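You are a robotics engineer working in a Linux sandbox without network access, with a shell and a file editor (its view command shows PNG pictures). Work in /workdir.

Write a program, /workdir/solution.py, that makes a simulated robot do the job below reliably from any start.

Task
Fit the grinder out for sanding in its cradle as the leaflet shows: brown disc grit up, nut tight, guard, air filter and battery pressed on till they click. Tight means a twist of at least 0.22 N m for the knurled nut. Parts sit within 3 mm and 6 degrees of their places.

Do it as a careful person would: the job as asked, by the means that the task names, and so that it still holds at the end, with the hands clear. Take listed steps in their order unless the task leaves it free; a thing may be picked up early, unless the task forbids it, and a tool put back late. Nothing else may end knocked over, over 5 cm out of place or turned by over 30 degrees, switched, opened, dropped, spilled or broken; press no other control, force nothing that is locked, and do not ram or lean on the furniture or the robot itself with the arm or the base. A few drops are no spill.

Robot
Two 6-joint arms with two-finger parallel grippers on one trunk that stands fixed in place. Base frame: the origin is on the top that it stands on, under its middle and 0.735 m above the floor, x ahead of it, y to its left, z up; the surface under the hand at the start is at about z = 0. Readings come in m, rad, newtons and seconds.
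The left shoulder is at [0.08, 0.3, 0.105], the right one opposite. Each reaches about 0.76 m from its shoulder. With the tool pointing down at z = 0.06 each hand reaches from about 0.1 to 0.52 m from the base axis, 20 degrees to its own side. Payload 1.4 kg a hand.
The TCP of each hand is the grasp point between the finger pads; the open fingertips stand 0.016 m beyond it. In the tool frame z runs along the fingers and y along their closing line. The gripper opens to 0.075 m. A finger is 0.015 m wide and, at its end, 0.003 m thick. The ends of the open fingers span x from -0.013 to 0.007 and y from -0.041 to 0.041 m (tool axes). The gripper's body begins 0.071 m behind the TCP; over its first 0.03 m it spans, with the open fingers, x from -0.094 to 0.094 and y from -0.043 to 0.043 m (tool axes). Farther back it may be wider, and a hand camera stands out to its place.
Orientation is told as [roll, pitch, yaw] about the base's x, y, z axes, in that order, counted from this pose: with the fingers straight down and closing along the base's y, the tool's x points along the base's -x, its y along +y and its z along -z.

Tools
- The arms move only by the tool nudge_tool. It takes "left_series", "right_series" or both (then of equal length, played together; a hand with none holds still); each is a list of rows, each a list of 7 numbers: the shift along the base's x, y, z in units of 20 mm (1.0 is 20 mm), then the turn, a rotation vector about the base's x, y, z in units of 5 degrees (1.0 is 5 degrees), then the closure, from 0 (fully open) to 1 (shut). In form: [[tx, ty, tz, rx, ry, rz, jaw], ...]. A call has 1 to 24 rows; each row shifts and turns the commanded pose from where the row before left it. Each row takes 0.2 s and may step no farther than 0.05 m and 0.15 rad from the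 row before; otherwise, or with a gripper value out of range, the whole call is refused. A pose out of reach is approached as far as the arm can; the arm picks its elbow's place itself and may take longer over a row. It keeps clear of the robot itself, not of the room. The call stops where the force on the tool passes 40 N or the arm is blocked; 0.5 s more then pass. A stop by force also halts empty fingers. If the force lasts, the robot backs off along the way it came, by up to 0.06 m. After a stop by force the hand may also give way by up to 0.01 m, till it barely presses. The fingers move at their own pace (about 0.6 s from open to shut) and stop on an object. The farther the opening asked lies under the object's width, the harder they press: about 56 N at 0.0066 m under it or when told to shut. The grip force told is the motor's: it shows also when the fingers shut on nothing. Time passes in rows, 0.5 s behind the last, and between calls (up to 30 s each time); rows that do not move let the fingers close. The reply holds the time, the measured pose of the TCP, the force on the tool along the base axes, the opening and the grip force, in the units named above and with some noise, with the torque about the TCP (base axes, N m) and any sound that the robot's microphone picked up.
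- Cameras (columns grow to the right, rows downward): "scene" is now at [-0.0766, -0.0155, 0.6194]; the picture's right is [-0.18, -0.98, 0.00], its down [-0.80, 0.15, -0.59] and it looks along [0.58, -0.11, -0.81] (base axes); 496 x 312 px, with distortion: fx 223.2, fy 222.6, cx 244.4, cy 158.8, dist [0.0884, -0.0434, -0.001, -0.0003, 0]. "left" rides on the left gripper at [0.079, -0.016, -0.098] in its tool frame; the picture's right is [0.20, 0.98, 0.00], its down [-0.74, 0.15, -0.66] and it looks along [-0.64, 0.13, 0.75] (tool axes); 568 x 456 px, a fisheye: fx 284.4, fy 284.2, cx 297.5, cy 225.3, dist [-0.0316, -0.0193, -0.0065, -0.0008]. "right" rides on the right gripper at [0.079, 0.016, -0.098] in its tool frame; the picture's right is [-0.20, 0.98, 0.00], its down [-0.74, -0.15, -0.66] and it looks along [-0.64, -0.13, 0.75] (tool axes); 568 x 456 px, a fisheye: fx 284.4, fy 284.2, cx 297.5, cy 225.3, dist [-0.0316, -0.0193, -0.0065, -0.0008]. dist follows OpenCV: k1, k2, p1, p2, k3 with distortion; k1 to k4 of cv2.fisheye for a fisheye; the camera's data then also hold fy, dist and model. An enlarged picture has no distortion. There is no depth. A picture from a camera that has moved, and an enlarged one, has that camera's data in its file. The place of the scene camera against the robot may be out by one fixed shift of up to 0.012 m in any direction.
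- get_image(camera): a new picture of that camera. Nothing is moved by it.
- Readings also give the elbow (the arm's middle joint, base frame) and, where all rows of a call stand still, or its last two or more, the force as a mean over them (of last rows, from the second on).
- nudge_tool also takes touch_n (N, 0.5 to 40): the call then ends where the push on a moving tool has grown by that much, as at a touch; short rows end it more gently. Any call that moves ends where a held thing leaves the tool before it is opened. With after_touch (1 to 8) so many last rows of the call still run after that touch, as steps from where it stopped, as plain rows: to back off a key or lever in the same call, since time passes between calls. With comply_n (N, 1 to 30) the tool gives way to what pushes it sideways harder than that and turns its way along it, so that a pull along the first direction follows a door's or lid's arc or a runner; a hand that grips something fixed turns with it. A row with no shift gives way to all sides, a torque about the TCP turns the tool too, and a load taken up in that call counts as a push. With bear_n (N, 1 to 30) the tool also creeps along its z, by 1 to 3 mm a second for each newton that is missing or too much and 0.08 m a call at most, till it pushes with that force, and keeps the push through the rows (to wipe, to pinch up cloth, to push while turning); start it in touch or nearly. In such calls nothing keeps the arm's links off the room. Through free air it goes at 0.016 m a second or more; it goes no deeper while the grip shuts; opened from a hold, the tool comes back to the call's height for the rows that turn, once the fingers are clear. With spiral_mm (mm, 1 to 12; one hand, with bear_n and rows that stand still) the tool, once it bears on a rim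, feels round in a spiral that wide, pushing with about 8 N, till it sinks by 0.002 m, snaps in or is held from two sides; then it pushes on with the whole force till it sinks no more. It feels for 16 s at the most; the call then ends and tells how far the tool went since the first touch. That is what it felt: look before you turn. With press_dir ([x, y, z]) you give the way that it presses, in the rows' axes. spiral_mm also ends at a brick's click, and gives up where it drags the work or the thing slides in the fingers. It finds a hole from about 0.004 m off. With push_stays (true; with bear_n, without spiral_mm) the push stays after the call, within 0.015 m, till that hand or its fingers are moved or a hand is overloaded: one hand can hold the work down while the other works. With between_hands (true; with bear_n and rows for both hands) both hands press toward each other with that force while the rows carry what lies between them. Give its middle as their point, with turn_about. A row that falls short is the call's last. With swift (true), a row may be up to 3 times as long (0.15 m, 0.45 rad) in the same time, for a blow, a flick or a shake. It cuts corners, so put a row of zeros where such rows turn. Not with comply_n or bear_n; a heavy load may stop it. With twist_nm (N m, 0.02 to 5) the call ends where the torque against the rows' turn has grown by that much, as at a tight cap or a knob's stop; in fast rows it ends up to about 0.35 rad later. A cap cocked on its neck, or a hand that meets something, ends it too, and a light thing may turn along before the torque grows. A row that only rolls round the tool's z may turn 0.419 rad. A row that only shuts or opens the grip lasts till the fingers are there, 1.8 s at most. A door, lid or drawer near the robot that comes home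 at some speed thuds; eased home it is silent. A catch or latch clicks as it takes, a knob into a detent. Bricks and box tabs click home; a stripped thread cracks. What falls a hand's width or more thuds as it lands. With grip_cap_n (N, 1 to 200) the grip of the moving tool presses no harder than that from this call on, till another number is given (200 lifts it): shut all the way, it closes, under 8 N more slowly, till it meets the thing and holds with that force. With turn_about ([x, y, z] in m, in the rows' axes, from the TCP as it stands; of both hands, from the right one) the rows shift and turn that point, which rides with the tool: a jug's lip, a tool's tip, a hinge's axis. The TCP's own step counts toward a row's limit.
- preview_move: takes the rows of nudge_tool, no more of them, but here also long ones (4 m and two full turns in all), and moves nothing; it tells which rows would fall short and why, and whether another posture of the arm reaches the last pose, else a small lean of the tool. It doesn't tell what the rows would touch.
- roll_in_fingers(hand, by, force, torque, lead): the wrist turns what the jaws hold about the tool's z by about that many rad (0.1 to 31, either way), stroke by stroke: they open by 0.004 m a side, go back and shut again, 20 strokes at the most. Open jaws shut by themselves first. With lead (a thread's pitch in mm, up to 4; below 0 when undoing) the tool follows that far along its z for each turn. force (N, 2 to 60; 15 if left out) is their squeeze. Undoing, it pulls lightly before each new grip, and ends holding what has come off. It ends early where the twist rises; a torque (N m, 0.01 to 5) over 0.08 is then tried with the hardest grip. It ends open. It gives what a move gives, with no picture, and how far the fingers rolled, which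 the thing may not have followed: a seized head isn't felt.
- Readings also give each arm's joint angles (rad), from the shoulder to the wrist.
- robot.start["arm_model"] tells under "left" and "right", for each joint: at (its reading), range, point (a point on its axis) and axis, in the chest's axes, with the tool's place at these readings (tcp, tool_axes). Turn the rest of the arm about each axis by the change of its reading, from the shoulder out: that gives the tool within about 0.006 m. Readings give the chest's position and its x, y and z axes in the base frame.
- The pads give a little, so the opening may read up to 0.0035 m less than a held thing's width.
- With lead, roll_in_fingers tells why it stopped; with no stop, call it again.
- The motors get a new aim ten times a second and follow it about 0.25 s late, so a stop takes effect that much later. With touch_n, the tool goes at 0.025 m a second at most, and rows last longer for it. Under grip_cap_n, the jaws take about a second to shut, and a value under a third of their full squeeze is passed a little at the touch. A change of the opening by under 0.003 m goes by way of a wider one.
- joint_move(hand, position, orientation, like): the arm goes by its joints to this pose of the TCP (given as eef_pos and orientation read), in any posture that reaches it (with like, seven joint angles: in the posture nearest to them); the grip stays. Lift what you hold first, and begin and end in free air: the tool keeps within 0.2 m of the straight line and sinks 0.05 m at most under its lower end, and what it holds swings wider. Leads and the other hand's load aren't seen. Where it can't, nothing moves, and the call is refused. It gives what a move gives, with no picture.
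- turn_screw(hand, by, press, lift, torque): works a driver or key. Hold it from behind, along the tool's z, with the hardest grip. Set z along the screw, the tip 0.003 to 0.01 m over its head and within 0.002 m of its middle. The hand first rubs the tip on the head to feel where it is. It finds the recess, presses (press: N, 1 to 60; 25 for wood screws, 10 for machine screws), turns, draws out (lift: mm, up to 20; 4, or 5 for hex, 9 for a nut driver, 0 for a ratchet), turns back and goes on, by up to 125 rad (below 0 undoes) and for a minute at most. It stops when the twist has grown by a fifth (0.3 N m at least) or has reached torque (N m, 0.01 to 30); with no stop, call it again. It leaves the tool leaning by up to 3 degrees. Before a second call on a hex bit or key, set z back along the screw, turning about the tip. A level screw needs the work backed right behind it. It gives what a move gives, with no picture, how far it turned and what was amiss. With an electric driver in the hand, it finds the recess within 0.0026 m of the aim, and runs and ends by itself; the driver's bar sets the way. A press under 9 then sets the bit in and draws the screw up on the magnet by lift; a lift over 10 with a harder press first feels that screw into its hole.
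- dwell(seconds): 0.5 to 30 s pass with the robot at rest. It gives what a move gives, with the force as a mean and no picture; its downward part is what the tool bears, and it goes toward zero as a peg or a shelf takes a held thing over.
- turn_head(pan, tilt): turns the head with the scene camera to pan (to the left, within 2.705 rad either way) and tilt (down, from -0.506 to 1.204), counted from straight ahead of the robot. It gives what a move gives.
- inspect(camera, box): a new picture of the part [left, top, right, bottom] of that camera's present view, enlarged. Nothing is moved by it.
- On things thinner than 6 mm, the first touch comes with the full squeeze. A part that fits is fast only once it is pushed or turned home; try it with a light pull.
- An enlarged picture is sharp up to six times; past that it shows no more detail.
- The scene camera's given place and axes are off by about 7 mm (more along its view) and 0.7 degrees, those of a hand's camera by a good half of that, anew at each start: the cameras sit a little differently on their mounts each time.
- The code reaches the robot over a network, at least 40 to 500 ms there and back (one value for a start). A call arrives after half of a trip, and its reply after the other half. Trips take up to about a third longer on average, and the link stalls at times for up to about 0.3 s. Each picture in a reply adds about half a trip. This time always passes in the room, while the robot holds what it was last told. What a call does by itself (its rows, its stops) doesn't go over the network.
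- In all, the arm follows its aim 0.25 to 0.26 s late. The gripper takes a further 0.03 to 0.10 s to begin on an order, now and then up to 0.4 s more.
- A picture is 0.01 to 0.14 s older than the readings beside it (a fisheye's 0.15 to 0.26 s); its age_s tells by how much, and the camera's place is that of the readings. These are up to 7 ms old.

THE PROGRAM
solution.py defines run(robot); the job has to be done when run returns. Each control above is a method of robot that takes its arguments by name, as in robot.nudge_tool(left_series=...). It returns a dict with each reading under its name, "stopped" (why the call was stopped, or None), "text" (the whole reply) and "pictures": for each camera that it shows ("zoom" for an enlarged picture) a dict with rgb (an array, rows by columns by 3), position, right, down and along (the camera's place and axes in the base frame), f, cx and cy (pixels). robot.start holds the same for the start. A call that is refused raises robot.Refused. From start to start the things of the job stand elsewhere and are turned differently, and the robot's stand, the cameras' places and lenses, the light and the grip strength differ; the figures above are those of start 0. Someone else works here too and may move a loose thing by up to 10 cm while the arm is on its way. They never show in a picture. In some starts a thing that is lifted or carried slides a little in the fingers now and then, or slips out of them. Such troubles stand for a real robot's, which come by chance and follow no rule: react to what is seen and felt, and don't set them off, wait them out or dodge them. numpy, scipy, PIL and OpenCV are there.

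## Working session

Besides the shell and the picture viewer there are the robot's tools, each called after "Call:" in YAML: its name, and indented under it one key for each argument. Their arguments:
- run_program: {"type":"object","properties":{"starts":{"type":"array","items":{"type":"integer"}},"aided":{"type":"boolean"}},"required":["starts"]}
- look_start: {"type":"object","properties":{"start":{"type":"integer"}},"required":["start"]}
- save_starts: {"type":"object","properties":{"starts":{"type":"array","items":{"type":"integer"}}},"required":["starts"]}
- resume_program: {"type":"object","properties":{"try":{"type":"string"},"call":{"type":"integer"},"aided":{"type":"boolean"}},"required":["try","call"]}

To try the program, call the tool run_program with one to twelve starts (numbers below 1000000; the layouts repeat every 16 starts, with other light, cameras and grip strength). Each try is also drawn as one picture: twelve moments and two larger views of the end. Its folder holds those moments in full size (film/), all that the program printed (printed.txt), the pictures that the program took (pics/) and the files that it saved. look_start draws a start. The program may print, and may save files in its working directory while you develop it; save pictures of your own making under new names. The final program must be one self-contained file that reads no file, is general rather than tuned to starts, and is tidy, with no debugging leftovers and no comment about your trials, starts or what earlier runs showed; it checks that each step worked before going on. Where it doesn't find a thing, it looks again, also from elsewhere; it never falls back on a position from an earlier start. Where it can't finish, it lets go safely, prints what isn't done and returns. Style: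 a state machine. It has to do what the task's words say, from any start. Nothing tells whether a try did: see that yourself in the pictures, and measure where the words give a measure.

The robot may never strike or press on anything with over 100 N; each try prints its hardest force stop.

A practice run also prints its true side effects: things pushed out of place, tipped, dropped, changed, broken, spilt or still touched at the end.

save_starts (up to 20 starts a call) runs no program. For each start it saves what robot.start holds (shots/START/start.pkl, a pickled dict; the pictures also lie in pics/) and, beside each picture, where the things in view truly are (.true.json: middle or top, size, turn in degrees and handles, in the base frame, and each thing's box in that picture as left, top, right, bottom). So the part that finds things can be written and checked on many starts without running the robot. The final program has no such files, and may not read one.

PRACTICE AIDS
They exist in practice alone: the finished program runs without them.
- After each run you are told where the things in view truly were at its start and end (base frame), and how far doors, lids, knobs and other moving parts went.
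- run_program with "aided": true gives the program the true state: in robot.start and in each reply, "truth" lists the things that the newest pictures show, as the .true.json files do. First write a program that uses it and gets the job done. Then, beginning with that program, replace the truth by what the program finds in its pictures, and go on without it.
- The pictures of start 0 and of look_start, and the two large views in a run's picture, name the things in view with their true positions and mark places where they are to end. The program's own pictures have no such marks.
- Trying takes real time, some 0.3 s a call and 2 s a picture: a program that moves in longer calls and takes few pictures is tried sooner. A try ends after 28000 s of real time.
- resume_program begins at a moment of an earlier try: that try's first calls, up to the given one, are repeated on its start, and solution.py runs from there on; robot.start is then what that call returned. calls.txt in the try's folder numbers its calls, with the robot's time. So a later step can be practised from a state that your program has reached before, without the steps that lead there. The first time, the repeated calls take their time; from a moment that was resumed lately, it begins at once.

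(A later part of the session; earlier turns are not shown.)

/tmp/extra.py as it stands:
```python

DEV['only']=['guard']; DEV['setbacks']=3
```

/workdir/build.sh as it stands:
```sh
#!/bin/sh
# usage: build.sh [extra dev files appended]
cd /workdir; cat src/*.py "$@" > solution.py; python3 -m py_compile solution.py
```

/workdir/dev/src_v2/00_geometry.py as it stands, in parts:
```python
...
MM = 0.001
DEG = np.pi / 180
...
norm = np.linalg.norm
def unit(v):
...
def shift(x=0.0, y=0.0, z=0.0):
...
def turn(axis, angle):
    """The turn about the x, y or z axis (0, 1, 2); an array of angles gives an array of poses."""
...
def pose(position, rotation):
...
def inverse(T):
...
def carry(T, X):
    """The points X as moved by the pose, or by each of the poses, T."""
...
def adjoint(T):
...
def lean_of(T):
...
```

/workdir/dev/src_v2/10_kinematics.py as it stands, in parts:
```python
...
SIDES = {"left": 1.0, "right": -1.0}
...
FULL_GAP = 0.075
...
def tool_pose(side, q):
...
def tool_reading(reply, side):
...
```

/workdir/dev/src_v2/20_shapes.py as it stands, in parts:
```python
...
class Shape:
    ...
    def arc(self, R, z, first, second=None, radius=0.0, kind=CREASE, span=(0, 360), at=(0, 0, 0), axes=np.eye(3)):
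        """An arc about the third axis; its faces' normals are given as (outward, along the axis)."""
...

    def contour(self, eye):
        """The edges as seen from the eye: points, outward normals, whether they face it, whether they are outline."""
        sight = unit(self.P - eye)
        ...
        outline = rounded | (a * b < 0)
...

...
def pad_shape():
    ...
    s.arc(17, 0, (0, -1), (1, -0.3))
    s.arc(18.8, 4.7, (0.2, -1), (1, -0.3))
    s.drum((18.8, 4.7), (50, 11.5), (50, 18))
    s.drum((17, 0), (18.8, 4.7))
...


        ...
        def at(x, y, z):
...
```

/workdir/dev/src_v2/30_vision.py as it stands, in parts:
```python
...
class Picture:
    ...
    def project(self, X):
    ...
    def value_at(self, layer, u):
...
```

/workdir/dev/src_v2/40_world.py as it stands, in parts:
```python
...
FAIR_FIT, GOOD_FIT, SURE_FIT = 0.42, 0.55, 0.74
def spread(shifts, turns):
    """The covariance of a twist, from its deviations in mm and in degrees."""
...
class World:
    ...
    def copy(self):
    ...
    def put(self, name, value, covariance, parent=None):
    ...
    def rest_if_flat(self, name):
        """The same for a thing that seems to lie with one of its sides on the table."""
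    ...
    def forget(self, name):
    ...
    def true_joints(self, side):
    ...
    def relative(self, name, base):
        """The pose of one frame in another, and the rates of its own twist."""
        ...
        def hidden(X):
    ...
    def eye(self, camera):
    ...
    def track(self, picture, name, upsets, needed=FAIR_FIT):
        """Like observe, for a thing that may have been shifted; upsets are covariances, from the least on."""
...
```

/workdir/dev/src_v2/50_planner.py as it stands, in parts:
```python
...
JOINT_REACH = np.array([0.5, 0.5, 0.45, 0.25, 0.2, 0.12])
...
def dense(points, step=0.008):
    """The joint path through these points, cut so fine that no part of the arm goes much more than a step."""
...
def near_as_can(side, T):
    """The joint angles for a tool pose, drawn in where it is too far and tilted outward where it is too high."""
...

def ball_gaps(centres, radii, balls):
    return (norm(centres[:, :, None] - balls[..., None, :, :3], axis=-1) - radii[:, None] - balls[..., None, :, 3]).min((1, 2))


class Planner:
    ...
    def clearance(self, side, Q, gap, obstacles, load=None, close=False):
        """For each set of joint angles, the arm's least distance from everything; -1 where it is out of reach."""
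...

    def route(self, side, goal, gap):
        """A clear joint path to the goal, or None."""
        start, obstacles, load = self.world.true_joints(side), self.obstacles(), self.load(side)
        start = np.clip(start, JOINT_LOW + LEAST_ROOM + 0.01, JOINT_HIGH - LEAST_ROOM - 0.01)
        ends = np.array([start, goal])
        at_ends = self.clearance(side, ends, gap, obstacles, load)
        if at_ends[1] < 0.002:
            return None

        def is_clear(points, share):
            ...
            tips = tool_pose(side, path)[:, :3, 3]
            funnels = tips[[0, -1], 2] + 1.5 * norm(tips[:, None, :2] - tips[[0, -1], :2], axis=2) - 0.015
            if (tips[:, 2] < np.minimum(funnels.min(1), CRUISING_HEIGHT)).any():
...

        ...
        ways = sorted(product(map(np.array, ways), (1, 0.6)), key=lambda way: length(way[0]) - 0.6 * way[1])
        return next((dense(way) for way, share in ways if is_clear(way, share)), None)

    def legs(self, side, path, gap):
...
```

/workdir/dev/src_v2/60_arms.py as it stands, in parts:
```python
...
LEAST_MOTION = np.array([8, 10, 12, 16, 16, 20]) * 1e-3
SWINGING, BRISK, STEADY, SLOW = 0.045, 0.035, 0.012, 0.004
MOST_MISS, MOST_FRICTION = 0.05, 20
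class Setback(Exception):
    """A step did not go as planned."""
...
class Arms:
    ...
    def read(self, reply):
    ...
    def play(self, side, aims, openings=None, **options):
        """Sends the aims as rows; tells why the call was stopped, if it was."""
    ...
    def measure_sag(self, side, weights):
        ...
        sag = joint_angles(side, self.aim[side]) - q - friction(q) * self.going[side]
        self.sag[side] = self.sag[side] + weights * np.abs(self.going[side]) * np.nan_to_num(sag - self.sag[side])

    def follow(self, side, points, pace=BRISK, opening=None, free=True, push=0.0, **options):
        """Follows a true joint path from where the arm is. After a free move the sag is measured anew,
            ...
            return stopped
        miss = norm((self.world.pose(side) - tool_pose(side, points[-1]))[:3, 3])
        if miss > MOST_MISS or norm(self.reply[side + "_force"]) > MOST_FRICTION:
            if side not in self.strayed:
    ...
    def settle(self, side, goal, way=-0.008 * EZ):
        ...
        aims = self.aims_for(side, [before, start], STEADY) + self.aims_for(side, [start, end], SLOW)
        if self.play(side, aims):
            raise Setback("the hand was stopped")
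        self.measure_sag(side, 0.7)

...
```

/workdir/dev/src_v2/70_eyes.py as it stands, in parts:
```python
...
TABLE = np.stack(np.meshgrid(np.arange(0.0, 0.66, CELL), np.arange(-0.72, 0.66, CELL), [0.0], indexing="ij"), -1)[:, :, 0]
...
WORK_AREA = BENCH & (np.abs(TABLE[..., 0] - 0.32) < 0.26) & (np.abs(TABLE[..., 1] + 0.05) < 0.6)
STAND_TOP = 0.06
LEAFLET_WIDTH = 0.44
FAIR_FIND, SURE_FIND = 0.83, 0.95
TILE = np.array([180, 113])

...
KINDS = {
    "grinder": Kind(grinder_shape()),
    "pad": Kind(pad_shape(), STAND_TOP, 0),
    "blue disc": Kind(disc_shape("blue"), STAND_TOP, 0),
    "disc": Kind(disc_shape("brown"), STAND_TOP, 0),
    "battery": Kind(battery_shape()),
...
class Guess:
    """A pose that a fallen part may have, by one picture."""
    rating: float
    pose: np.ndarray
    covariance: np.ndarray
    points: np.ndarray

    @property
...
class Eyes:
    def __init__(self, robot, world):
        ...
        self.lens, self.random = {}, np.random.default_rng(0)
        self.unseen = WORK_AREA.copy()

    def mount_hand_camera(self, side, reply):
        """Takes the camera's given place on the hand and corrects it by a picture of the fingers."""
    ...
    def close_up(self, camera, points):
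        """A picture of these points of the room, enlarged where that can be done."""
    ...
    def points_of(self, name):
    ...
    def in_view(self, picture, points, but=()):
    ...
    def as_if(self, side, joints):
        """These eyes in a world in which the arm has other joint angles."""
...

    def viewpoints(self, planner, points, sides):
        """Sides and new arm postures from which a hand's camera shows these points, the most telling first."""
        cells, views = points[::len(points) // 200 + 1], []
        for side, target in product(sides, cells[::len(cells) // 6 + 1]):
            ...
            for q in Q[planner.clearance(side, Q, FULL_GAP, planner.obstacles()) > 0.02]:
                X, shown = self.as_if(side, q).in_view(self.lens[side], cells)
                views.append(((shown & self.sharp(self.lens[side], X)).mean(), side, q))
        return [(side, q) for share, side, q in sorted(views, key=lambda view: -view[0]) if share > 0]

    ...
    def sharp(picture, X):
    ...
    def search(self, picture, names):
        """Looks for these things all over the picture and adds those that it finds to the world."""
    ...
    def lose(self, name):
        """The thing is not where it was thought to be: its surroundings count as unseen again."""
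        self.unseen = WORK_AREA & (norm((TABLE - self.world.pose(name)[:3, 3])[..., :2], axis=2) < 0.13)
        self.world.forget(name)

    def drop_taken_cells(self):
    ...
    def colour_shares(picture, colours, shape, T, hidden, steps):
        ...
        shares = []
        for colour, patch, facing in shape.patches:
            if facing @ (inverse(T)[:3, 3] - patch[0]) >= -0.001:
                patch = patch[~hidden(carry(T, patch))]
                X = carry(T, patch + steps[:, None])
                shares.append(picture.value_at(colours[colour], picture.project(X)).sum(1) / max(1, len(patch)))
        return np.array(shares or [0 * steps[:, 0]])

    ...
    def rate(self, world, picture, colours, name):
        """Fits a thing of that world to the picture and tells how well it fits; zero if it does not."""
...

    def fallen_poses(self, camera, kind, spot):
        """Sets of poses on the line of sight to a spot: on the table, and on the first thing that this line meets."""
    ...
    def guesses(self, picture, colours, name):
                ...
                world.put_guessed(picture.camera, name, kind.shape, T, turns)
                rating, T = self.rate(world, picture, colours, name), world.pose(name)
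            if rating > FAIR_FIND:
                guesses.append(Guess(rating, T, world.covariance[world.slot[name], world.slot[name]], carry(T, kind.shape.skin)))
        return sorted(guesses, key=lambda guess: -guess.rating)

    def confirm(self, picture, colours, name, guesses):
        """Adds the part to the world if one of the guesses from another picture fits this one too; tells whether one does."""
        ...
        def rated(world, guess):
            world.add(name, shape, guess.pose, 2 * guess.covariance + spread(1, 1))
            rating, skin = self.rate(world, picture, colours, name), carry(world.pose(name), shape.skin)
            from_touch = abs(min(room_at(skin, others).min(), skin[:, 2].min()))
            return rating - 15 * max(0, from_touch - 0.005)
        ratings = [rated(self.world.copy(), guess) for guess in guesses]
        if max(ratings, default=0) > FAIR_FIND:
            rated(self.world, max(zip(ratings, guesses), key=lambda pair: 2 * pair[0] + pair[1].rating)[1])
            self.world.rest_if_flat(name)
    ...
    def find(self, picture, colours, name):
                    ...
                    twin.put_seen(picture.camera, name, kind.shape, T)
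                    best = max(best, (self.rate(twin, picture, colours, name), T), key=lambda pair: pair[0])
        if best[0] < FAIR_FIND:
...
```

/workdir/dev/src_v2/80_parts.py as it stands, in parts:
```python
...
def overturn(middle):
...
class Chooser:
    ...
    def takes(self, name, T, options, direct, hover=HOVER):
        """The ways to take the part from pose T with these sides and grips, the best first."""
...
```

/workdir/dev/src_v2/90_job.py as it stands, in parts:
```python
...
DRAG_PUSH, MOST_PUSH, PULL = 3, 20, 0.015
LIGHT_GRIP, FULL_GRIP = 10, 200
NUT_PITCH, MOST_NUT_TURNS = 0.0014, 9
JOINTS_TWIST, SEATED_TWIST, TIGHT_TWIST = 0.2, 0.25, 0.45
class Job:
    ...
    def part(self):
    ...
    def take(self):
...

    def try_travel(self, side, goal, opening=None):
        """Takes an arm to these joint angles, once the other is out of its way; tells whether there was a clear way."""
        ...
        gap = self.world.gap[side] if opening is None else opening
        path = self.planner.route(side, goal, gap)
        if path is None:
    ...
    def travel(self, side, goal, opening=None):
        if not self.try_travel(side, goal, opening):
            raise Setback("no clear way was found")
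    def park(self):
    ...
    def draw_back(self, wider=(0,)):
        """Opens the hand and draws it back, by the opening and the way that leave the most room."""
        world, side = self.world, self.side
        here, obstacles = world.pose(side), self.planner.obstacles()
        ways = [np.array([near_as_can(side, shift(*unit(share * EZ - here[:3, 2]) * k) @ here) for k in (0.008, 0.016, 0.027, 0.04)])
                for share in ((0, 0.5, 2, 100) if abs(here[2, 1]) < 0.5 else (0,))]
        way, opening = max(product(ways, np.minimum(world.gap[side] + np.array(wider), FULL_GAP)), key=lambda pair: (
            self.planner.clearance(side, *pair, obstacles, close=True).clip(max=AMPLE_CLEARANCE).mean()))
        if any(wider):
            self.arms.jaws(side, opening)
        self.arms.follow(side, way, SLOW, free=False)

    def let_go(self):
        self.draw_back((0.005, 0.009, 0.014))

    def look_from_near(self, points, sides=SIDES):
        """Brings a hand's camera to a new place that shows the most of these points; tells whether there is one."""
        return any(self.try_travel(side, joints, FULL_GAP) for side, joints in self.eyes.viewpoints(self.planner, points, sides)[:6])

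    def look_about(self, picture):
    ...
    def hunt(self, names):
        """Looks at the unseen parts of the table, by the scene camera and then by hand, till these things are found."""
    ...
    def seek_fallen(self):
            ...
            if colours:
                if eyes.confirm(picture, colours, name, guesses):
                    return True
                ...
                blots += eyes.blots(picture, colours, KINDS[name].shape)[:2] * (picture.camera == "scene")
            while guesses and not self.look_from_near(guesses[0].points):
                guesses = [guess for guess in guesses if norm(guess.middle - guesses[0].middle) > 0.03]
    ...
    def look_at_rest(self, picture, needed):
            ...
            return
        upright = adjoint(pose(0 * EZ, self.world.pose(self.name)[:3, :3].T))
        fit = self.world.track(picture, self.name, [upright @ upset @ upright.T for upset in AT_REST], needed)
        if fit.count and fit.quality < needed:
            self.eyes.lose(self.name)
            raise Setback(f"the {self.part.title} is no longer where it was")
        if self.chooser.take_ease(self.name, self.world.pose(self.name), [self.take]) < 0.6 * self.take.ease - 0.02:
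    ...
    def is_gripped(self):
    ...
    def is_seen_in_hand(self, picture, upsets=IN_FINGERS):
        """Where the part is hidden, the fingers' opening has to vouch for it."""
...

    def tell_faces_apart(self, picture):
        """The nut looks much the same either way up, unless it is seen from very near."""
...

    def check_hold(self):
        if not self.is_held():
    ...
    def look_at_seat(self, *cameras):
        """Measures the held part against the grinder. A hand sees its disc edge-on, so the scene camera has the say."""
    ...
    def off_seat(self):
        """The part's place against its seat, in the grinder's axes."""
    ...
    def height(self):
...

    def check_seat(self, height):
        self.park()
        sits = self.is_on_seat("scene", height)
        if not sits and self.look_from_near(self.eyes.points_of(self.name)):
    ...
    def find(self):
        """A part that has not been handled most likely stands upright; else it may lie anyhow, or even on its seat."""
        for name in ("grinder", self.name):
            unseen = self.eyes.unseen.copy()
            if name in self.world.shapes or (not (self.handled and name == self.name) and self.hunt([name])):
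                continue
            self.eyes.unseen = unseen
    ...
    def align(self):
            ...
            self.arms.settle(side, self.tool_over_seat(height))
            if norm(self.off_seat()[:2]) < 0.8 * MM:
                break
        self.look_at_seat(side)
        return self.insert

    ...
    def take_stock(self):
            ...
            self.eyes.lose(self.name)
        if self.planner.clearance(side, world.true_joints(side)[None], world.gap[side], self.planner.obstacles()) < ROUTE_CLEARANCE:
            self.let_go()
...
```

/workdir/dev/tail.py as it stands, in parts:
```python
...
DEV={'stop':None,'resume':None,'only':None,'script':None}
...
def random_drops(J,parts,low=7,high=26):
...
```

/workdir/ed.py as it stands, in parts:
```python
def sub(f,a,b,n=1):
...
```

View /tmp/a.png

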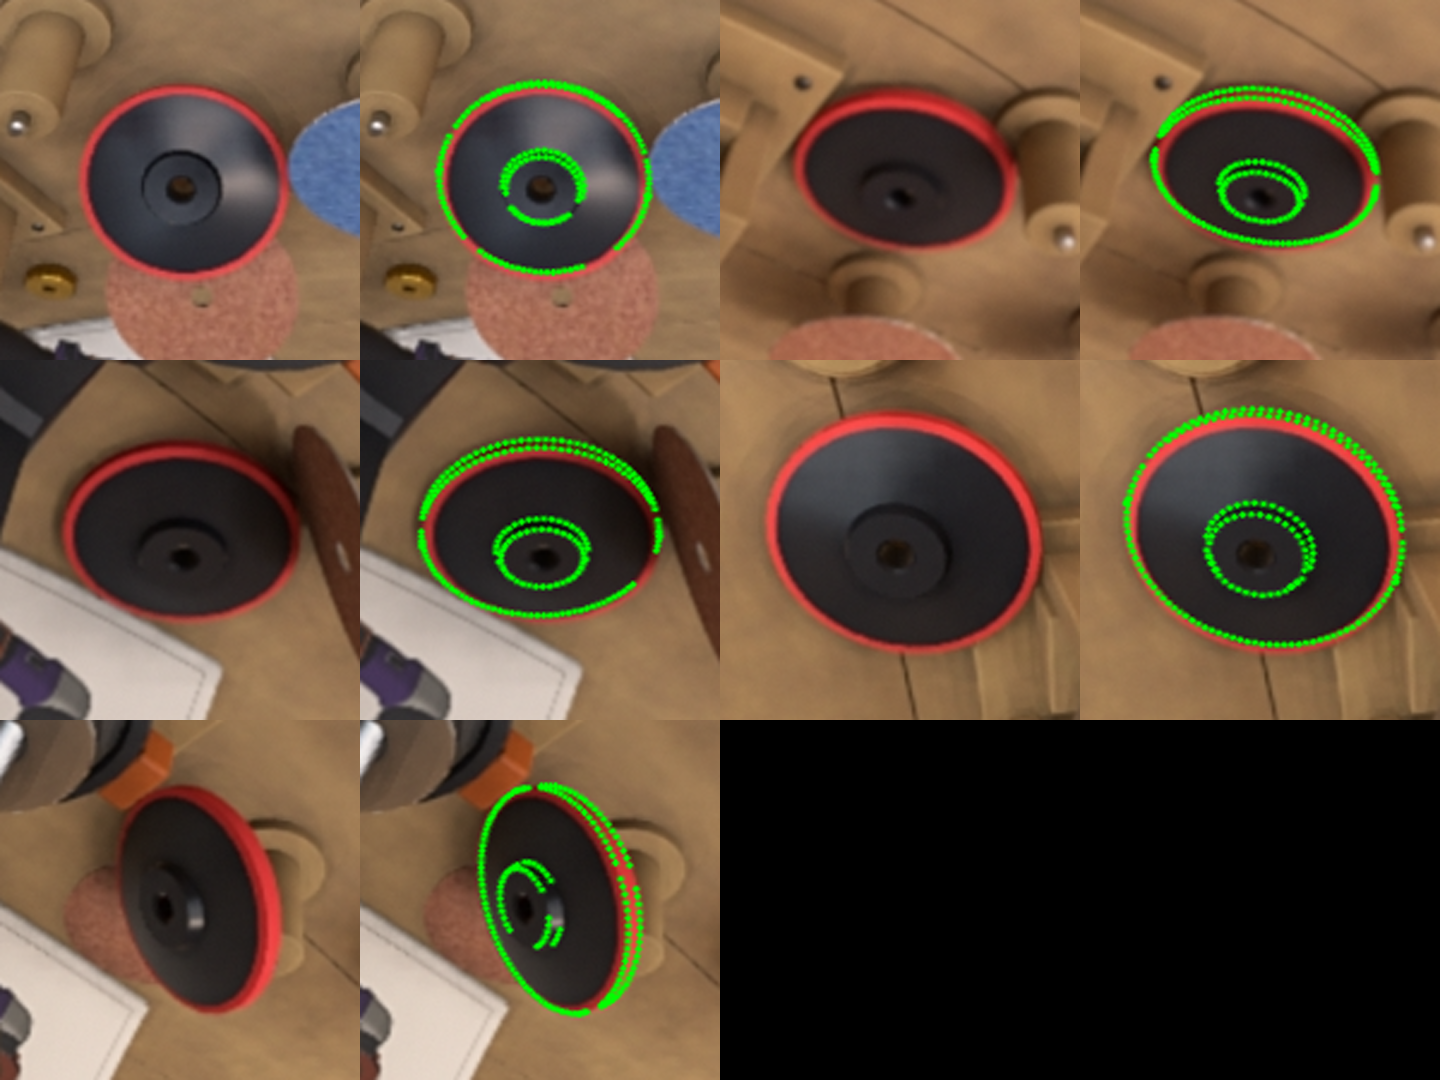

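```bash
cd /workdir; cat > /tmp/e.py <<'E'
from ed import sub
# shapes
sub('20_shapes.py','''    s.arc(18.8, 4.7, (0.2, -1), (1, -0.3))
''','''    s.arc(45.8, 10.9, (0.2, -1))
''')
sub('20_shapes.py','''    def contour(self, eye):''','''    def patches_toward(self, eye):
        return [(colour, points) for colour, points, facing in self.patches if facing @ (eye - points[0]) >= -0.001]

    def contour(self, eye):''')
# eyes
sub('70_eyes.py','''FAIR_FIND, SURE_FIND = 0.83, 0.95
''','''FAIR_GUESS, FAIR_FIND, SURE_FIND = 0.78, 0.83, 0.95
''')
sub('70_eyes.py','''    """A pose that a fallen part may have, by one picture."""
    rating: float
    pose: np.ndarray
    covariance: np.ndarray
    points: np.ndarray
''','''    """A pose that a fallen part may have, by one picture that was taken from the place eye."""
    rating: float
    pose: np.ndarray
    covariance: np.ndarray
    points: np.ndarray
    eye: np.ndarray = None
''')
sub('70_eyes.py','''        self.unseen = WORK_AREA.copy()

''','''        self.unseen, self.lost_at, self.refuted = WORK_AREA.copy(), None, []

''')
sub('70_eyes.py','''    def viewpoints(self, planner, points, sides):
        """Sides and new arm postures from which a hand's camera shows these points, the most telling first."""
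''','''    def viewpoints(self, planner, points, sides, former=None):
        """Sides and new arm postures from which a hand's camera shows these points, the most telling first.
        A view tells the less, the nearer its direction is to that from a former place."""
''')
sub('70_eyes.py','''                X, shown = self.as_if(side, q).in_view(self.lens[side], cells)
                views.append(((shown & self.sharp(self.lens[side], X)).mean(), side, q))
''','''                twin = self.as_if(side, q)
                X, shown = twin.in_view(self.lens[side], cells)
                apart = 1 if former is None else norm(unit(former - target) - unit(twin.world.eye(side)[:3, 3] - target))
                views.append(((shown & self.sharp(self.lens[side], X)).mean() * min(0.3 + apart, 1), side, q))
''')
sub('70_eyes.py','''        self.unseen = WORK_AREA & (norm((TABLE - self.world.pose(name)[:3, 3])[..., :2], axis=2) < 0.13)
        self.world.forget(name)
''','''        self.lost_at = self.world.pose(name)[:2, 3]
        self.unseen = WORK_AREA & (norm(TABLE[..., :2] - self.lost_at, axis=2) < 0.13)
        self.world.forget(name)

    def refute(self, name):
        self.refuted.append((name, self.world.pose(name)))
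        self.lose(name)

    def doubt(self, name, T):
        """By how much a pose is marked down for those like it that have been refuted."""
        return 0.08 * sum(name == thing and norm((T - R)[:3, 3]) < 0.025 and T[:3, 2] @ R[:3, 2] > 0.8 for thing, R in self.refuted)
''')
sub('70_eyes.py','''        for colour, patch, facing in shape.patches:
            if facing @ (inverse(T)[:3, 3] - patch[0]) >= -0.001:
                patch = patch[~hidden(carry(T, patch))]
                X = carry(T, patch + steps[:, None])
                shares.append(picture.value_at(colours[colour], picture.project(X)).sum(1) / max(1, len(patch)))
''','''        for colour, patch in shape.patches_toward(inverse(T)[:3, 3]):
            patch = patch[~hidden(carry(T, patch))]
            X = carry(T, patch + steps[:, None])
            shares.append(picture.value_at(colours[colour], picture.project(X)).sum(1) / max(1, len(patch)))
''')
sub('70_eyes.py','''    def fallen_poses(self, camera, kind, spot):''','''    def rate_fallen(self, world, picture, colours, name):
        """Like rate. It speaks against a pose if the part's colour goes on past its outline, if it leans or lies
        far from where the part was lost, and if it has been refuted."""
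        rating = self.rate(world, picture, colours, name)
        if not rating:
            return 0.0
        shape, T, seen = world.shapes[name], world.pose(name), world.relative(name, picture.camera + " camera")[0]
        outline = cv2.convexHull(picture.project(carry(seen, shape.skin)).astype(np.float32))[:, 0]
        colour = colours[shape.patches_toward(inverse(seen)[:3, 3])[0][0]]
        overflow = picture.value_at(colour, 1.25 * outline - 0.25 * outline.mean(0)).mean()
        oddness = 0 if lean_of(T) < 12 * DEG else 0.04 if np.abs(T[2, 2 * shape.is_round:3]).max() > 0.98 else 0.07
        return rating - 0.5 * overflow - oddness - 0.25 * max(0, norm(T[:2, 3] - self.lost_at) - 0.2) - self.doubt(name, T)

    def on_stand(self, name):
        """The guess that the part lies on its stand, if it has one."""
        if name + " stand" not in self.world.shapes:
            return []
        T = self.world.pose(name + " stand") @ shift(z=STAND_TOP)
        return [Guess(SURE_FIND, T, spread(2, 1.5), carry(T, KINDS[name].shape.skin))]

    def fallen_poses(self, camera, kind, spot):''')
sub('70_eyes.py','''                rating, T = self.rate(world, picture, colours, name), world.pose(name)
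            if rating > FAIR_FIND:
                guesses.append(Guess(rating, T, world.covariance[world.slot[name], world.slot[name]], carry(T, kind.shape.skin)))
''','''                rating, T = self.rate_fallen(world, picture, colours, name), world.pose(name)
            if rating > FAIR_GUESS:
                covariance = world.covariance[world.slot[name], world.slot[name]]
                guesses.append(Guess(rating, T, covariance, carry(T, kind.shape.skin), world.eye(picture.camera)[:3, 3]))
''')
sub('70_eyes.py','''            rating, skin = self.rate(world, picture, colours, name), carry(world.pose(name), shape.skin)
''','''            rating, skin = self.rate_fallen(world, picture, colours, name), carry(world.pose(name), shape.skin)
''')
sub('70_eyes.py','''        if max(ratings, default=0) > FAIR_FIND:
            rated(''','''        if max(ratings, default=0) > FAIR_GUESS:
            rated(''')
sub('70_eyes.py','''best = max(best, (self.rate(twin, picture, colours, name), T), key''','''best = max(best, (self.rate(twin, picture, colours, name) - self.doubt(name, T), T), key''')
# arms
sub('60_arms.py','''SWINGING, BRISK''','''MOST_SAG = np.array([15, 30, 35, 35, 40, 30]) * 1e-3
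SWINGING, BRISK''')
sub('60_arms.py','''        self.sag[side] = self.sag[side] + weights * np.abs(self.going[side]) * np.nan_to_num(sag - self.sag[side])
''','''        change = weights * np.abs(self.going[side]) * np.nan_to_num(sag - self.sag[side])
        self.sag[side] = np.clip(self.sag[side] + change, -MOST_SAG, MOST_SAG)
''')
sub('60_arms.py','''        miss = norm((self.world.pose(side) - tool_pose(side, points[-1]))[:3, 3])
        if miss > MOST_MISS or''','''        misses = (self.world.pose(side) - tool_pose(side, points[-1]), tool_reading(self.reply, side) - self.aim[side])
        if min(norm(miss[:3, 3]) for miss in misses) > MOST_MISS or''')
sub('60_arms.py','''        if self.play(side, aims):
            raise Setback("the hand was stopped")
''','''        if self.play(side, aims) or norm((tool_reading(self.reply, side) - self.aim[side])[:3, 3]) > MOST_MISS:
            raise Setback("the hand was stopped")
''')
# planner
sub('50_planner.py','''    def route(self, side, goal, gap):
        """A clear joint path to the goal, or None."""
''','''    def route(self, side, goal, gap, thorough=False):
        """A clear joint path to the goal, or None. If none of the usual ways is clear, a thorough search may go on."""
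''')
sub('50_planner.py','''        at_ends = self.clearance(side, ends, gap, obstacles, load)
''','''        at_ends, end_tips = self.clearance(side, ends, gap, obstacles, load), tool_pose(side, ends)[:, :3, 3]
''')
sub('50_planner.py','''tips[[0, -1], 2] + 1.5 * norm(tips[:, None, :2] - tips[[0, -1], :2], axis=2) - 0.015''','''end_tips[:, 2] + 1.5 * norm(tips[:, None, :2] - end_tips[:, :2], axis=2) - 0.015''')
sub('50_planner.py','''        return next((dense(way) for way, share in ways if is_clear(way, share)), None)
''','''        path = next((dense(way) for way, share in ways if is_clear(way, share)), None)
        return grown_path(start, goal, lambda *points: is_clear(points, 0.5)) if path is None and thorough else path
''')
sub('50_planner.py','''def ball_gaps(''','''def grown_path(start, goal, is_clear):
    """Grows a tree of clear ways from either end, by random steps, till the two can be joined; None if they cannot."""
    random, trees = np.random.default_rng(0), ([[start]], [[goal]])
    for k in range(1200):
        tree, far_tree = trees[k % 2], trees[1 - k % 2]
        way = tree[max(random.integers(len(tree), size=2))]
        step = way[-1] + random.normal(0, random.choice((0.01, 0.03, 0.08)), 6) / JOINT_REACH
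        if is_clear(way[-1], step):
            tree.append([*way, step])
            nearest = min(far_tree, key=lambda far: norm((far[-1] - step) * JOINT_REACH))
            if is_clear(step, nearest[-1]):
                return dense((tree[-1] + nearest[::-1])[::1 - 2 * (k % 2)])
    return None


def ball_gaps(''')
# job
sub('90_job.py','''    def try_travel(self, side, goal, opening=None):''','''    def try_travel(self, side, goal, opening=None, thorough=False):''')
sub('90_job.py','''self.planner.route(side, goal, gap)''','''self.planner.route(side, goal, gap, thorough)''')
sub('90_job.py','''        if not self.try_travel(side, goal, opening):''','''        if not self.try_travel(side, goal, opening, thorough=True):''')
sub('90_job.py','''    def look_from_near(self, points, sides=SIDES):''','''    def look_from_near(self, points, sides=SIDES, former=None):''')
sub('90_job.py','''        return any(self.try_travel(side, joints, FULL_GAP) for side, joints in self.eyes.viewpoints(self.planner, points, sides)[:6])
''','''        views = self.eyes.viewpoints(self.planner, points, sides, former)
        return any(self.try_travel(side, joints, FULL_GAP) for side, joints in views[:6])
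''')
sub('90_job.py','''eyes.confirm(picture, colours, name, guesses):''','''eyes.confirm(picture, colours, name, guesses + eyes.on_stand(name)):''')
sub('90_job.py','''not self.look_from_near(guesses[0].points):''','''not self.look_from_near(guesses[0].points, former=guesses[0].eye):''')
sub('90_job.py','''            self.eyes.lose(self.name)
            raise Setback(f"the {self.part.title} is no longer where it was")''','''            self.eyes.refute(self.name)
            raise Setback(f"the {self.part.title} is no longer where it was")''')
E
PYTHONPATH=. python3 /tmp/e.py; sed -n '/def survey/,/def look_ahead/p' src/90_job.py; sed -n '/def pinch_nut/,/def survey/p' src/90_job.py | head -40; cat src/00_geometry.py | sed -n 1,25p
```

```text
    def survey(self):
        for side in SIDES:
            self.eyes.mount_hand_camera(side, self.arms.reply)
        self.eyes.mount_scene_camera()
        for side in SIDES:
            self.arms.follow(side, [np.r_[self.world.joints[side][0], PARK[1:]], PARK])
        self.hunt(KINDS)
        return self.look_ahead

    def look_ahead(self):
    def pinch_nut(self):
        self.arms.jaws(self.side, 0.0)
        if not self.is_gripped():
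            raise Setback("the nut is not between the fingers")

    def turn_hand(self, tools, pace=SWINGING, **options):
        return self.arms.follow(self.side, joint_angles(self.side, tools), pace, **options)

    def twist(self):
        """The reading of the twist about the spindle; it includes the joints' friction."""
        lever = self.world.pose(self.side)[:3, 3] - self.world.pose("nut")[:3, 3]
        return self.arms.reply[self.side + "_wrist_torque"][2] + np.cross(lever, self.arms.reply[self.side + "_force"])[2]

    def swing_back(self, step=-1):
        self.arms.jaws(self.side, self.take.grip.opening)
        if self.turn_hand(self.tools_at_nut()[step::-1]):
            raise Setback("the hand was stopped at the nut")

    # The states

    def survey(self):
"""Fits a cordless grinder out for sanding: guard, flange, pad, disc, nut, air filter, battery.

Edge models of the parts are laid on the camera pictures; a Kalman filter turns these fits into the poses of
the parts and the errors of arms and cameras. A state machine (class Job) fetches and fits one part after another.
"""
import copy
from contextlib import suppress
from dataclasses import dataclass, replace
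from functools import lru_cache
from itertools import product

import cv2
import numpy as np
from scipy.spatial import ConvexHull
from scipy.spatial.transform import Rotation

# ---------------------------------------------------------------------------------------------------------------------
# Geometry. A pose is a 4 x 4 matrix, a twist a shift followed by a rotation vector.
# ---------------------------------------------------------------------------------------------------------------------

MM = 0.001
DEG = np.pi / 180
EX, EY, EZ = np.eye(3)
norm = np.linalg.norm
```

```bash
cd /workdir; cat > /tmp/e.py <<'E'
from ed import sub
sub('90_job.py','''            return
        upright = adjoint(''','''            return
        if self.name == "nut" and self.handled and self.flip_nut(picture):
            self.world.rest_if_flat("nut")
            raise Setback("the nut lies the other way up")
        upright = adjoint(''')
s=open('src/90_job.py').read()
a=s.index('    def tell_faces_apart'); b=s.index('    def check_hold')
s=s[:a]+'''    def best_of(self, picture, values, upset):
        """Of these other places that the part may have against its holder, the one that fits best, and how well."""
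        qualities = []
        for value in values:
            twin = self.world.copy()
            twin.value[self.name] = value
            qualities.append(twin.track(picture, self.name, [upset]).quality)
        return values[np.argmax(qualities)], max(qualities)

    def flip_nut(self, picture):
        """The nut looks much the same either way up, unless it is seen from very near. Tells whether it was mistaken."""
        (_, before), (flipped, after) = (self.best_of(picture, [self.world.value["nut"] @ flip], spread(2, 5)) for flip in (np.eye(4), overturn(7)))
        if after < max(before + 0.1, FAIR_FIT):
            return False
        self.world.put("nut", flipped, spread(2, 5), self.holder)
        return True

    def has_swung(self, picture):
        """Tells whether the part is seen to have swung far about the line between the fingertips."""
        swings = shift(z=0.01) @ turn(1, np.arange(-48, 49, 12) * DEG) @ shift(z=-0.01) @ self.world.value[self.name]
        hold, quality = self.best_of(picture, swings, spread(4, 4))
        if quality > GOOD_FIT:
            self.world.value[self.name] = hold
        return quality > GOOD_FIT and self.is_seen_in_hand(picture)

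    def is_held(self):
        if not self.is_gripped():
            return False
        picture = self.eyes.close_up(self.side, self.eyes.points_of(self.name))
        if self.name == "nut" and self.flip_nut(picture):
            self.takes[self.side] = replace(self.take, direct=True)
        return self.is_seen_in_hand(picture) or self.has_swung(picture)

'''+s[b:]
a=s.index('        world, side = self.world, self.side\n        if self.holder == side and self.part.clicks'); b=s.index('        if self.planner.clearance(side, world.true_joints(side)[None]')
s=s[:a]+'''        world, side = self.world, self.side
        if self.holder == side:
            if self.part.clicks and self.arms.clicks and norm(self.off_seat()) < 0.01:
                return self.release
            rise = self.part.clear + 0.02 - self.height() if norm(self.off_seat()[:2]) < 0.02 else 0.02
            self.arms.follow(side, [near_as_can(side, shift(z=z) @ world.pose(side)) for z in np.linspace(0, max(rise, 0.01), 6)[1:]], STEADY)
            if self.is_held():
                return self.carry if self.take.direct else self.set_aside
            if world.gap[side] > EMPTY_GAP:
                return self.put_down
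            self.eyes.lose(self.name)
'''+s[b:]
open('src/90_job.py','w').write(s)
sub('90_job.py','''LIGHT_GRIP, FULL_GRIP = 10, 200
''','''LIGHT_GRIP, FULL_GRIP, EMPTY_GAP = 10, 200, 0.0006
''')
sub('90_job.py','''            if norm(self.off_seat()[:2]) < 0.8 * MM:
                break
        self.look_at_seat(side)
''','''            arrived = norm(self.off_seat()[:2]) < 0.8 * MM
            self.look_at_seat(side)
            if arrived and norm(self.off_seat()[:2]) < 3 * MM:
                break
''')
sub('90_job.py','''    def check_seat(self, height):
        self.park()''','''    def check_seat(self, height):
        self.world.value[self.name] = self.part.at(height) @ self.spin
        self.park()''')
sub('90_job.py','''        """A part that has not been handled most likely stands upright; else it may lie anyhow, or even on its seat."""
        for name in ("grinder", self.name):
            unseen = self.eyes.unseen.copy()
            if name in self.world.shapes or (not (self.handled and name == self.name) and self.hunt([name])):
''','''        """A part that has been handled or has left its stand may lie anyhow, or even on its seat; others stand upright."""
        for name in ("grinder", self.name):
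            unseen, fallen = self.eyes.unseen.copy(), name == self.name and (self.handled or self.eyes.on_stand(name))
            if name in self.world.shapes or (not fallen and self.hunt([name])):
''')
sub('70_eyes.py','''self.unseen, self.lost_at, self.refuted = WORK_AREA.copy(), None, []''','''self.unseen, self.lost_at, self.refuted = WORK_AREA.copy(), {}, []''')
sub('70_eyes.py','''        self.lost_at = self.world.pose(name)[:2, 3]
        self.unseen = WORK_AREA & (norm(TABLE[..., :2] - self.lost_at, axis=2) < 0.13)''','''        self.lost_at[name] = self.world.pose(name)[:2, 3]
        self.unseen = WORK_AREA & (norm(TABLE[..., :2] - self.lost_at[name], axis=2) < 0.13)''')
sub('70_eyes.py','''        return rating - 0.5 * overflow - oddness - 0.25 * max(0, norm(T[:2, 3] - self.lost_at) - 0.2) - self.doubt(name, T)''','''        strayed = max(0, norm(T[:2, 3] - self.lost_at.get(name, T[:2, 3])) - 0.2)
        return rating - 0.5 * overflow - oddness - 0.25 * strayed - self.doubt(name, T)''')
sub('70_eyes.py','''        self.lost_at[name] = self.world.pose(name)[:2, 3]
''','''        self.lost_at.setdefault(name, self.world.pose(name)[:2, 3])
''') if 0 else None
E
PYTHONPATH=. python3 /tmp/e.py; ./build.sh; awk '{n=substr($0,2,3)+0} n>=564' runs/039_start107/dev.txt | grep "== \|SETBACK\|track.* battery" | grep -v "== find" | sed 's/ F \[.*//; s/\['"'"'battery'"'"'\]//' | cut -c1-120 | head -70
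```

```text
[564 3290s] == go_on ['filter'] right  TRUE [360. -13.  80.] z58 tilt 0 yaw -90.0 gap 70.4
[564 3290s] == approach  right  TRUE [ 476. -143.   50.] z0 tilt 0 yaw -49.0 gap 70.4
[566 3302s]     track right battery q0.74 n253 d [ 0.   0.3 -0.2] [ 0.  -0.  -0.1]
[566 3303s] == close_in  right  TRUE [ 476. -143.   50.] z0 tilt 0 yaw -49.0 gap 58.2
[568 3308s]     track right battery q0.70 n233 d [-0.2  0.   0.6] [ 0.  -0.1  0.1]
[570 3313s] == grasp  right  TRUE [ 476. -143.   50.] z0 tilt 0 yaw -49.0 gap 58.2
[571 3314s] == lift  right  TRUE [ 476. -143.   50.] z0 tilt 0 yaw -49.0 gap 44.0
[572 3317s] SETBACK the battery is not in the hand
[572 3318s] == take_stock  right  TRUE [ 467. -147.   50.] z0 tilt 0 yaw -50.0 gap 0.0
[582 3378s] == approach  left  TRUE [ 467. -147.   50.] z0 tilt 0 yaw -50.0 gap 74.9
[585 3390s]     track right battery q0.76 n232 d [0.  0.1 0.1] [ 0.   0.  -0.3]
[585 3391s] == close_in  right  TRUE [ 467. -147.   50.] z0 tilt 0 yaw -50.0 gap 57.6
[587 3396s]     track right battery q0.62 n214 d [-0.5 -1.9  1.1] [0.2 0.  1. ]
[590 3403s] == grasp  right  TRUE [ 467. -147.   50.] z0 tilt 0 yaw -50.0 gap 57.6
[591 3405s] == lift  right  TRUE [ 468. -148.   50.] z0 tilt 0 yaw -50.0 gap 43.7
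[594 3410s] SETBACK the battery is not in the hand
[594 3410s] == take_stock  right  TRUE [ 450. -155.   50.] z0 tilt 0 yaw -52.0 gap 0.0
[604 3470s] == approach  left  TRUE [ 450. -155.   50.] z0 tilt 0 yaw -52.0 gap 74.9
[608 3483s]     track right battery q0.75 n233 d [-0.2 -0.  -0.1] [-0.   0.   0.4]
[608 3483s] == close_in  right  TRUE [ 450. -155.   50.] z0 tilt 0 yaw -52.0 gap 58.0
[610 3488s]     track right battery q0.64 n231 d [-0.2 -0.4  1.2] [ 0.2 -0.   1.8]
[614 3496s] == grasp  right  TRUE [ 450. -155.   50.] z0 tilt 0 yaw -52.0 gap 58.0
[615 3498s] == lift  right  TRUE [ 450. -155.   50.] z0 tilt 0 yaw -52.0 gap 43.6
[617 3506s]     track right battery q0.69 n197 d [-0.7 -1.3  3.7] [-0.3  0.5  0. ]
[617 3506s] == carry  right  TRUE [ 441. -160.   95.] z43 tilt 3 yaw -53.0 gap 43.6
[618 3510s] SETBACK the arm was stopped on its way
[618 3510s] == take_stock  right  off [-13.4  18.7 168.4] sd [1.5 1.4 1. ] lean 10.8 yaw 4.9 TRUE [ 506. -155.   26.] z0
[629 3566s] == approach  left  TRUE [ 506. -155.   26.] z0 tilt 90 yaw 33.0 gap 74.9
[633 3581s]     track right battery q0.68 n146 d [-0.2  0.   0.2] [-0.   0.1  0. ]
[633 3582s] == close_in  right  TRUE [ 506. -155.   26.] z0 tilt 90 yaw 33.0 gap 74.3
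[635 3586s]     track right battery q0.73 n149 d [ 0.7  2.2 -1.8] [-0.6 -0.  -0.1]
[638 3593s] == grasp  right  TRUE [ 506. -155.   26.] z0 tilt 90 yaw 33.0 gap 74.3
[639 3595s] == lift  right  TRUE [ 507. -154.   26.] z0 tilt 90 yaw 12.0 gap 61.6
[641 3600s]     track right battery q0.71 n138 d [ 3.2  0.1 -3.2] [-0.2 -0.1 -0.3]
[641 3600s] == set_aside  right  TRUE [ 470. -161.   53.] z23 tilt 94 yaw 14.0 gap 61.6
[641 3602s] == hand_over  right  TRUE [ 470. -161.   53.] z23 tilt 94 yaw 14.0 gap 61.6
[644 3622s]     track right battery q0.74 n135 d [-1.2  0.2 -2.7] [-0.1 -1.8  0.1]
[646 3631s]     track left battery q0.70 n223 d [ 4.2 -4.3 -6.7] [0.3 0.7 0.8]
[646 3631s] == close_in  left  TRUE [240.  36. 158.] z106 tilt 68 yaw -137.0 gap 74.9
[648 3640s]     track left battery q0.69 n219 d [-2.5  0.   1.9] [-0.  -0.1  0.7]
[650 3651s] == grasp  left  TRUE [239.  35. 156.] z104 tilt 68 yaw -137.0 gap 74.9
[651 3653s] == withdraw  left  TRUE [240.  35. 156.] z105 tilt 68 yaw -137.0 gap 61.9
[657 3675s]     track left battery q0.71 n222 d [-1.5  0.4  2. ] [-0.2 -0.  -0.7]
[657 3675s] == set_aside  left  TRUE [241.  40. 141.] z88 tilt 66 yaw -131.0 gap 61.9
[657 3676s] == hand_over  left  TRUE [241.  40. 141.] z88 tilt 66 yaw -131.0 gap 61.9
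[657 3677s] == put_down  left  TRUE [241.  40. 141.] z88 tilt 66 yaw -131.0 gap 61.9
[673 3729s] == approach  left  TRUE [ 249. -175.   26.] z0 tilt 90 yaw 111.0 gap 74.8
[678 3742s]     track right battery q0.73 n118 d [0.2 0.1 0. ] [ 0.1 -0.1 -0.3]
[678 3742s] == close_in  right  TRUE [ 249. -175.   26.] z0 tilt 90 yaw 111.0 gap 75.1
[680 3746s]     track right battery q0.60 n120 d [ 0.8 -1.4  0.7] [-0.2  0.2  0.1]
[682 3751s] == grasp  right  TRUE [ 249. -175.   26.] z0 tilt 90 yaw 111.0 gap 75.1
[683 3752s] == lift  right  TRUE [ 250. -175.   26.] z0 tilt 90 yaw 34.0 gap 62.2
[685 3758s]     track right battery q0.68 n105 d [ 1.7  0.4 -1.6] [ 0.2  1.3 -2.7]
[685 3758s] == set_aside  right  TRUE [ 248. -175.   76.] z49 tilt 90 yaw 41.0 gap 62.2
[685 3759s] == hand_over  right  TRUE [ 248. -175.   76.] z49 tilt 90 yaw 41.0 gap 62.2
[687 3768s]     track right battery q0.71 n105 d [0.2 0.  0. ] [-0.1 -0.4 -0.3]
[690 3778s]     track left battery q0.63 n223 d [ 0.8 -4.6  2.2] [0.1 0.  0.8]
[690 3778s] == close_in  left  TRUE [280. -32. 178.] z118 tilt 45 yaw -98.0 gap 74.8
[692 3785s]     track left battery q0.60 n221 d [-0.2 -0.4 -0.2] [-0.7  0.7 -1.9]
[695 3795s] == grasp  left  TRUE [280. -33. 177.] z117 tilt 45 yaw -98.0 gap 74.8
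[696 3798s] == withdraw  left  TRUE [280. -33. 177.] z118 tilt 45 yaw -99.0 gap 62.2
[700 3811s]     track left battery q0.68 n222 d [-1.2  0.6 -2.3] [0.4 0.  0.5]
[700 3811s] == set_aside  left  TRUE [282. -28. 161.] z102 tilt 42 yaw -94.0 gap 62.2
[703 3824s]     track left battery q0.68 n222 d [-0.   0.1 -0. ] [-0.   0.   0.1]
[707 3835s] == approach  left  TRUE [191. -78.  50.] z0 tilt 0 yaw -78.0 gap 74.9
[712 3849s]     track right battery q0.82 n139 d [ 0.  -0.1  0.1] [-0.   0.   0.1]
[712 3849s] == close_in  right  TRUE [191. -78.  50.] z0 tilt 0 yaw -78.0 gap 75.0
[714 3854s]     track right battery q0.68 n139 d [ 3.1 -0.7  0.8] [-0.2  0.2  0. ]
[716 3859s] == grasp  right  TRUE [191. -78.  50.] z0 tilt 0 yaw -78.0 gap 75.0
[717 3861s] == lift  right  TRUE [191. -77.  50.] z0 tilt 0 yaw -78.0 gap 61.7
```

```bash
cd /workdir; cat > dev/slips.py <<'E'
import glob,re,collections,sys
N=collections.Counter(); S=[]
for f in sorted(glob.glob('/workdir/runs/0[2-9]*/dev.txt')):
    cur=None; forced=False; gap=0; st=''; L=open(f).read().split('\n')
    for k,l in enumerate(L):
        m=re.search(r"== (\w+) \['(\w+)'\].* gap ([-\d.]+)",l)
        if m:
            if m[1]=='lift': gap=float(m[3]); N[m[2]+('44' if m[2]=='battery' and gap<50 else '')]+=1; forced=False; held=True
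            if m[1]=='take_stock' and st in('lift','carry','align','insert','set_aside','hand_over') and not forced and float(m[3])<0.3 and (m[2]!='disc' or 'left the' in ''.join(L[k-4:k])):
                S.append((f.split('/')[3],l[1:4],m[2],gap,st))
            st=m[1]
        if 'DROPPED' in l: forced=True
print(N)
for s in S: print(*s)
E
python3 dev/slips.py
```

```text
Counter({'guard': 108, 'flange': 81, 'pad': 81, 'filter': 72, 'nut': 70, 'disc': 62, 'battery': 50, 'battery44': 41})
035_start34  55 flange 34.0 carry
035_start37 101 pad 8.5 lift
035_start43 113 flange 36.3 lift
037_start61 582 battery 43.4 lift
038_start87 385 battery 61.8 lift
039_start104 344 disc 43.1 lift
039_start107 572 battery 44.0 lift
039_start107 618 battery 43.6 carry
039_start108 418 nut 39.1 carry
039_start110 167 pad 8.1 lift
039_start110 342 nut 39.1 lift
039_start110 546 battery 61.5 lift
039_start112 165 pad 44.4 lift
039_start112 206 pad 42.7 lift
039_start112 227 pad 43.6 lift
```

```bash
cd /workdir; ./go.py -c "DEV['skip']=1; DEV['setbacks']=7; DEV['turns']=0.3; DEV['cap']=3600; DEV['script']=lambda J,s:(random_drops(J,['pad','disc','nut','battery'],10,30),s)[1]"
```

```text
(no output)
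```

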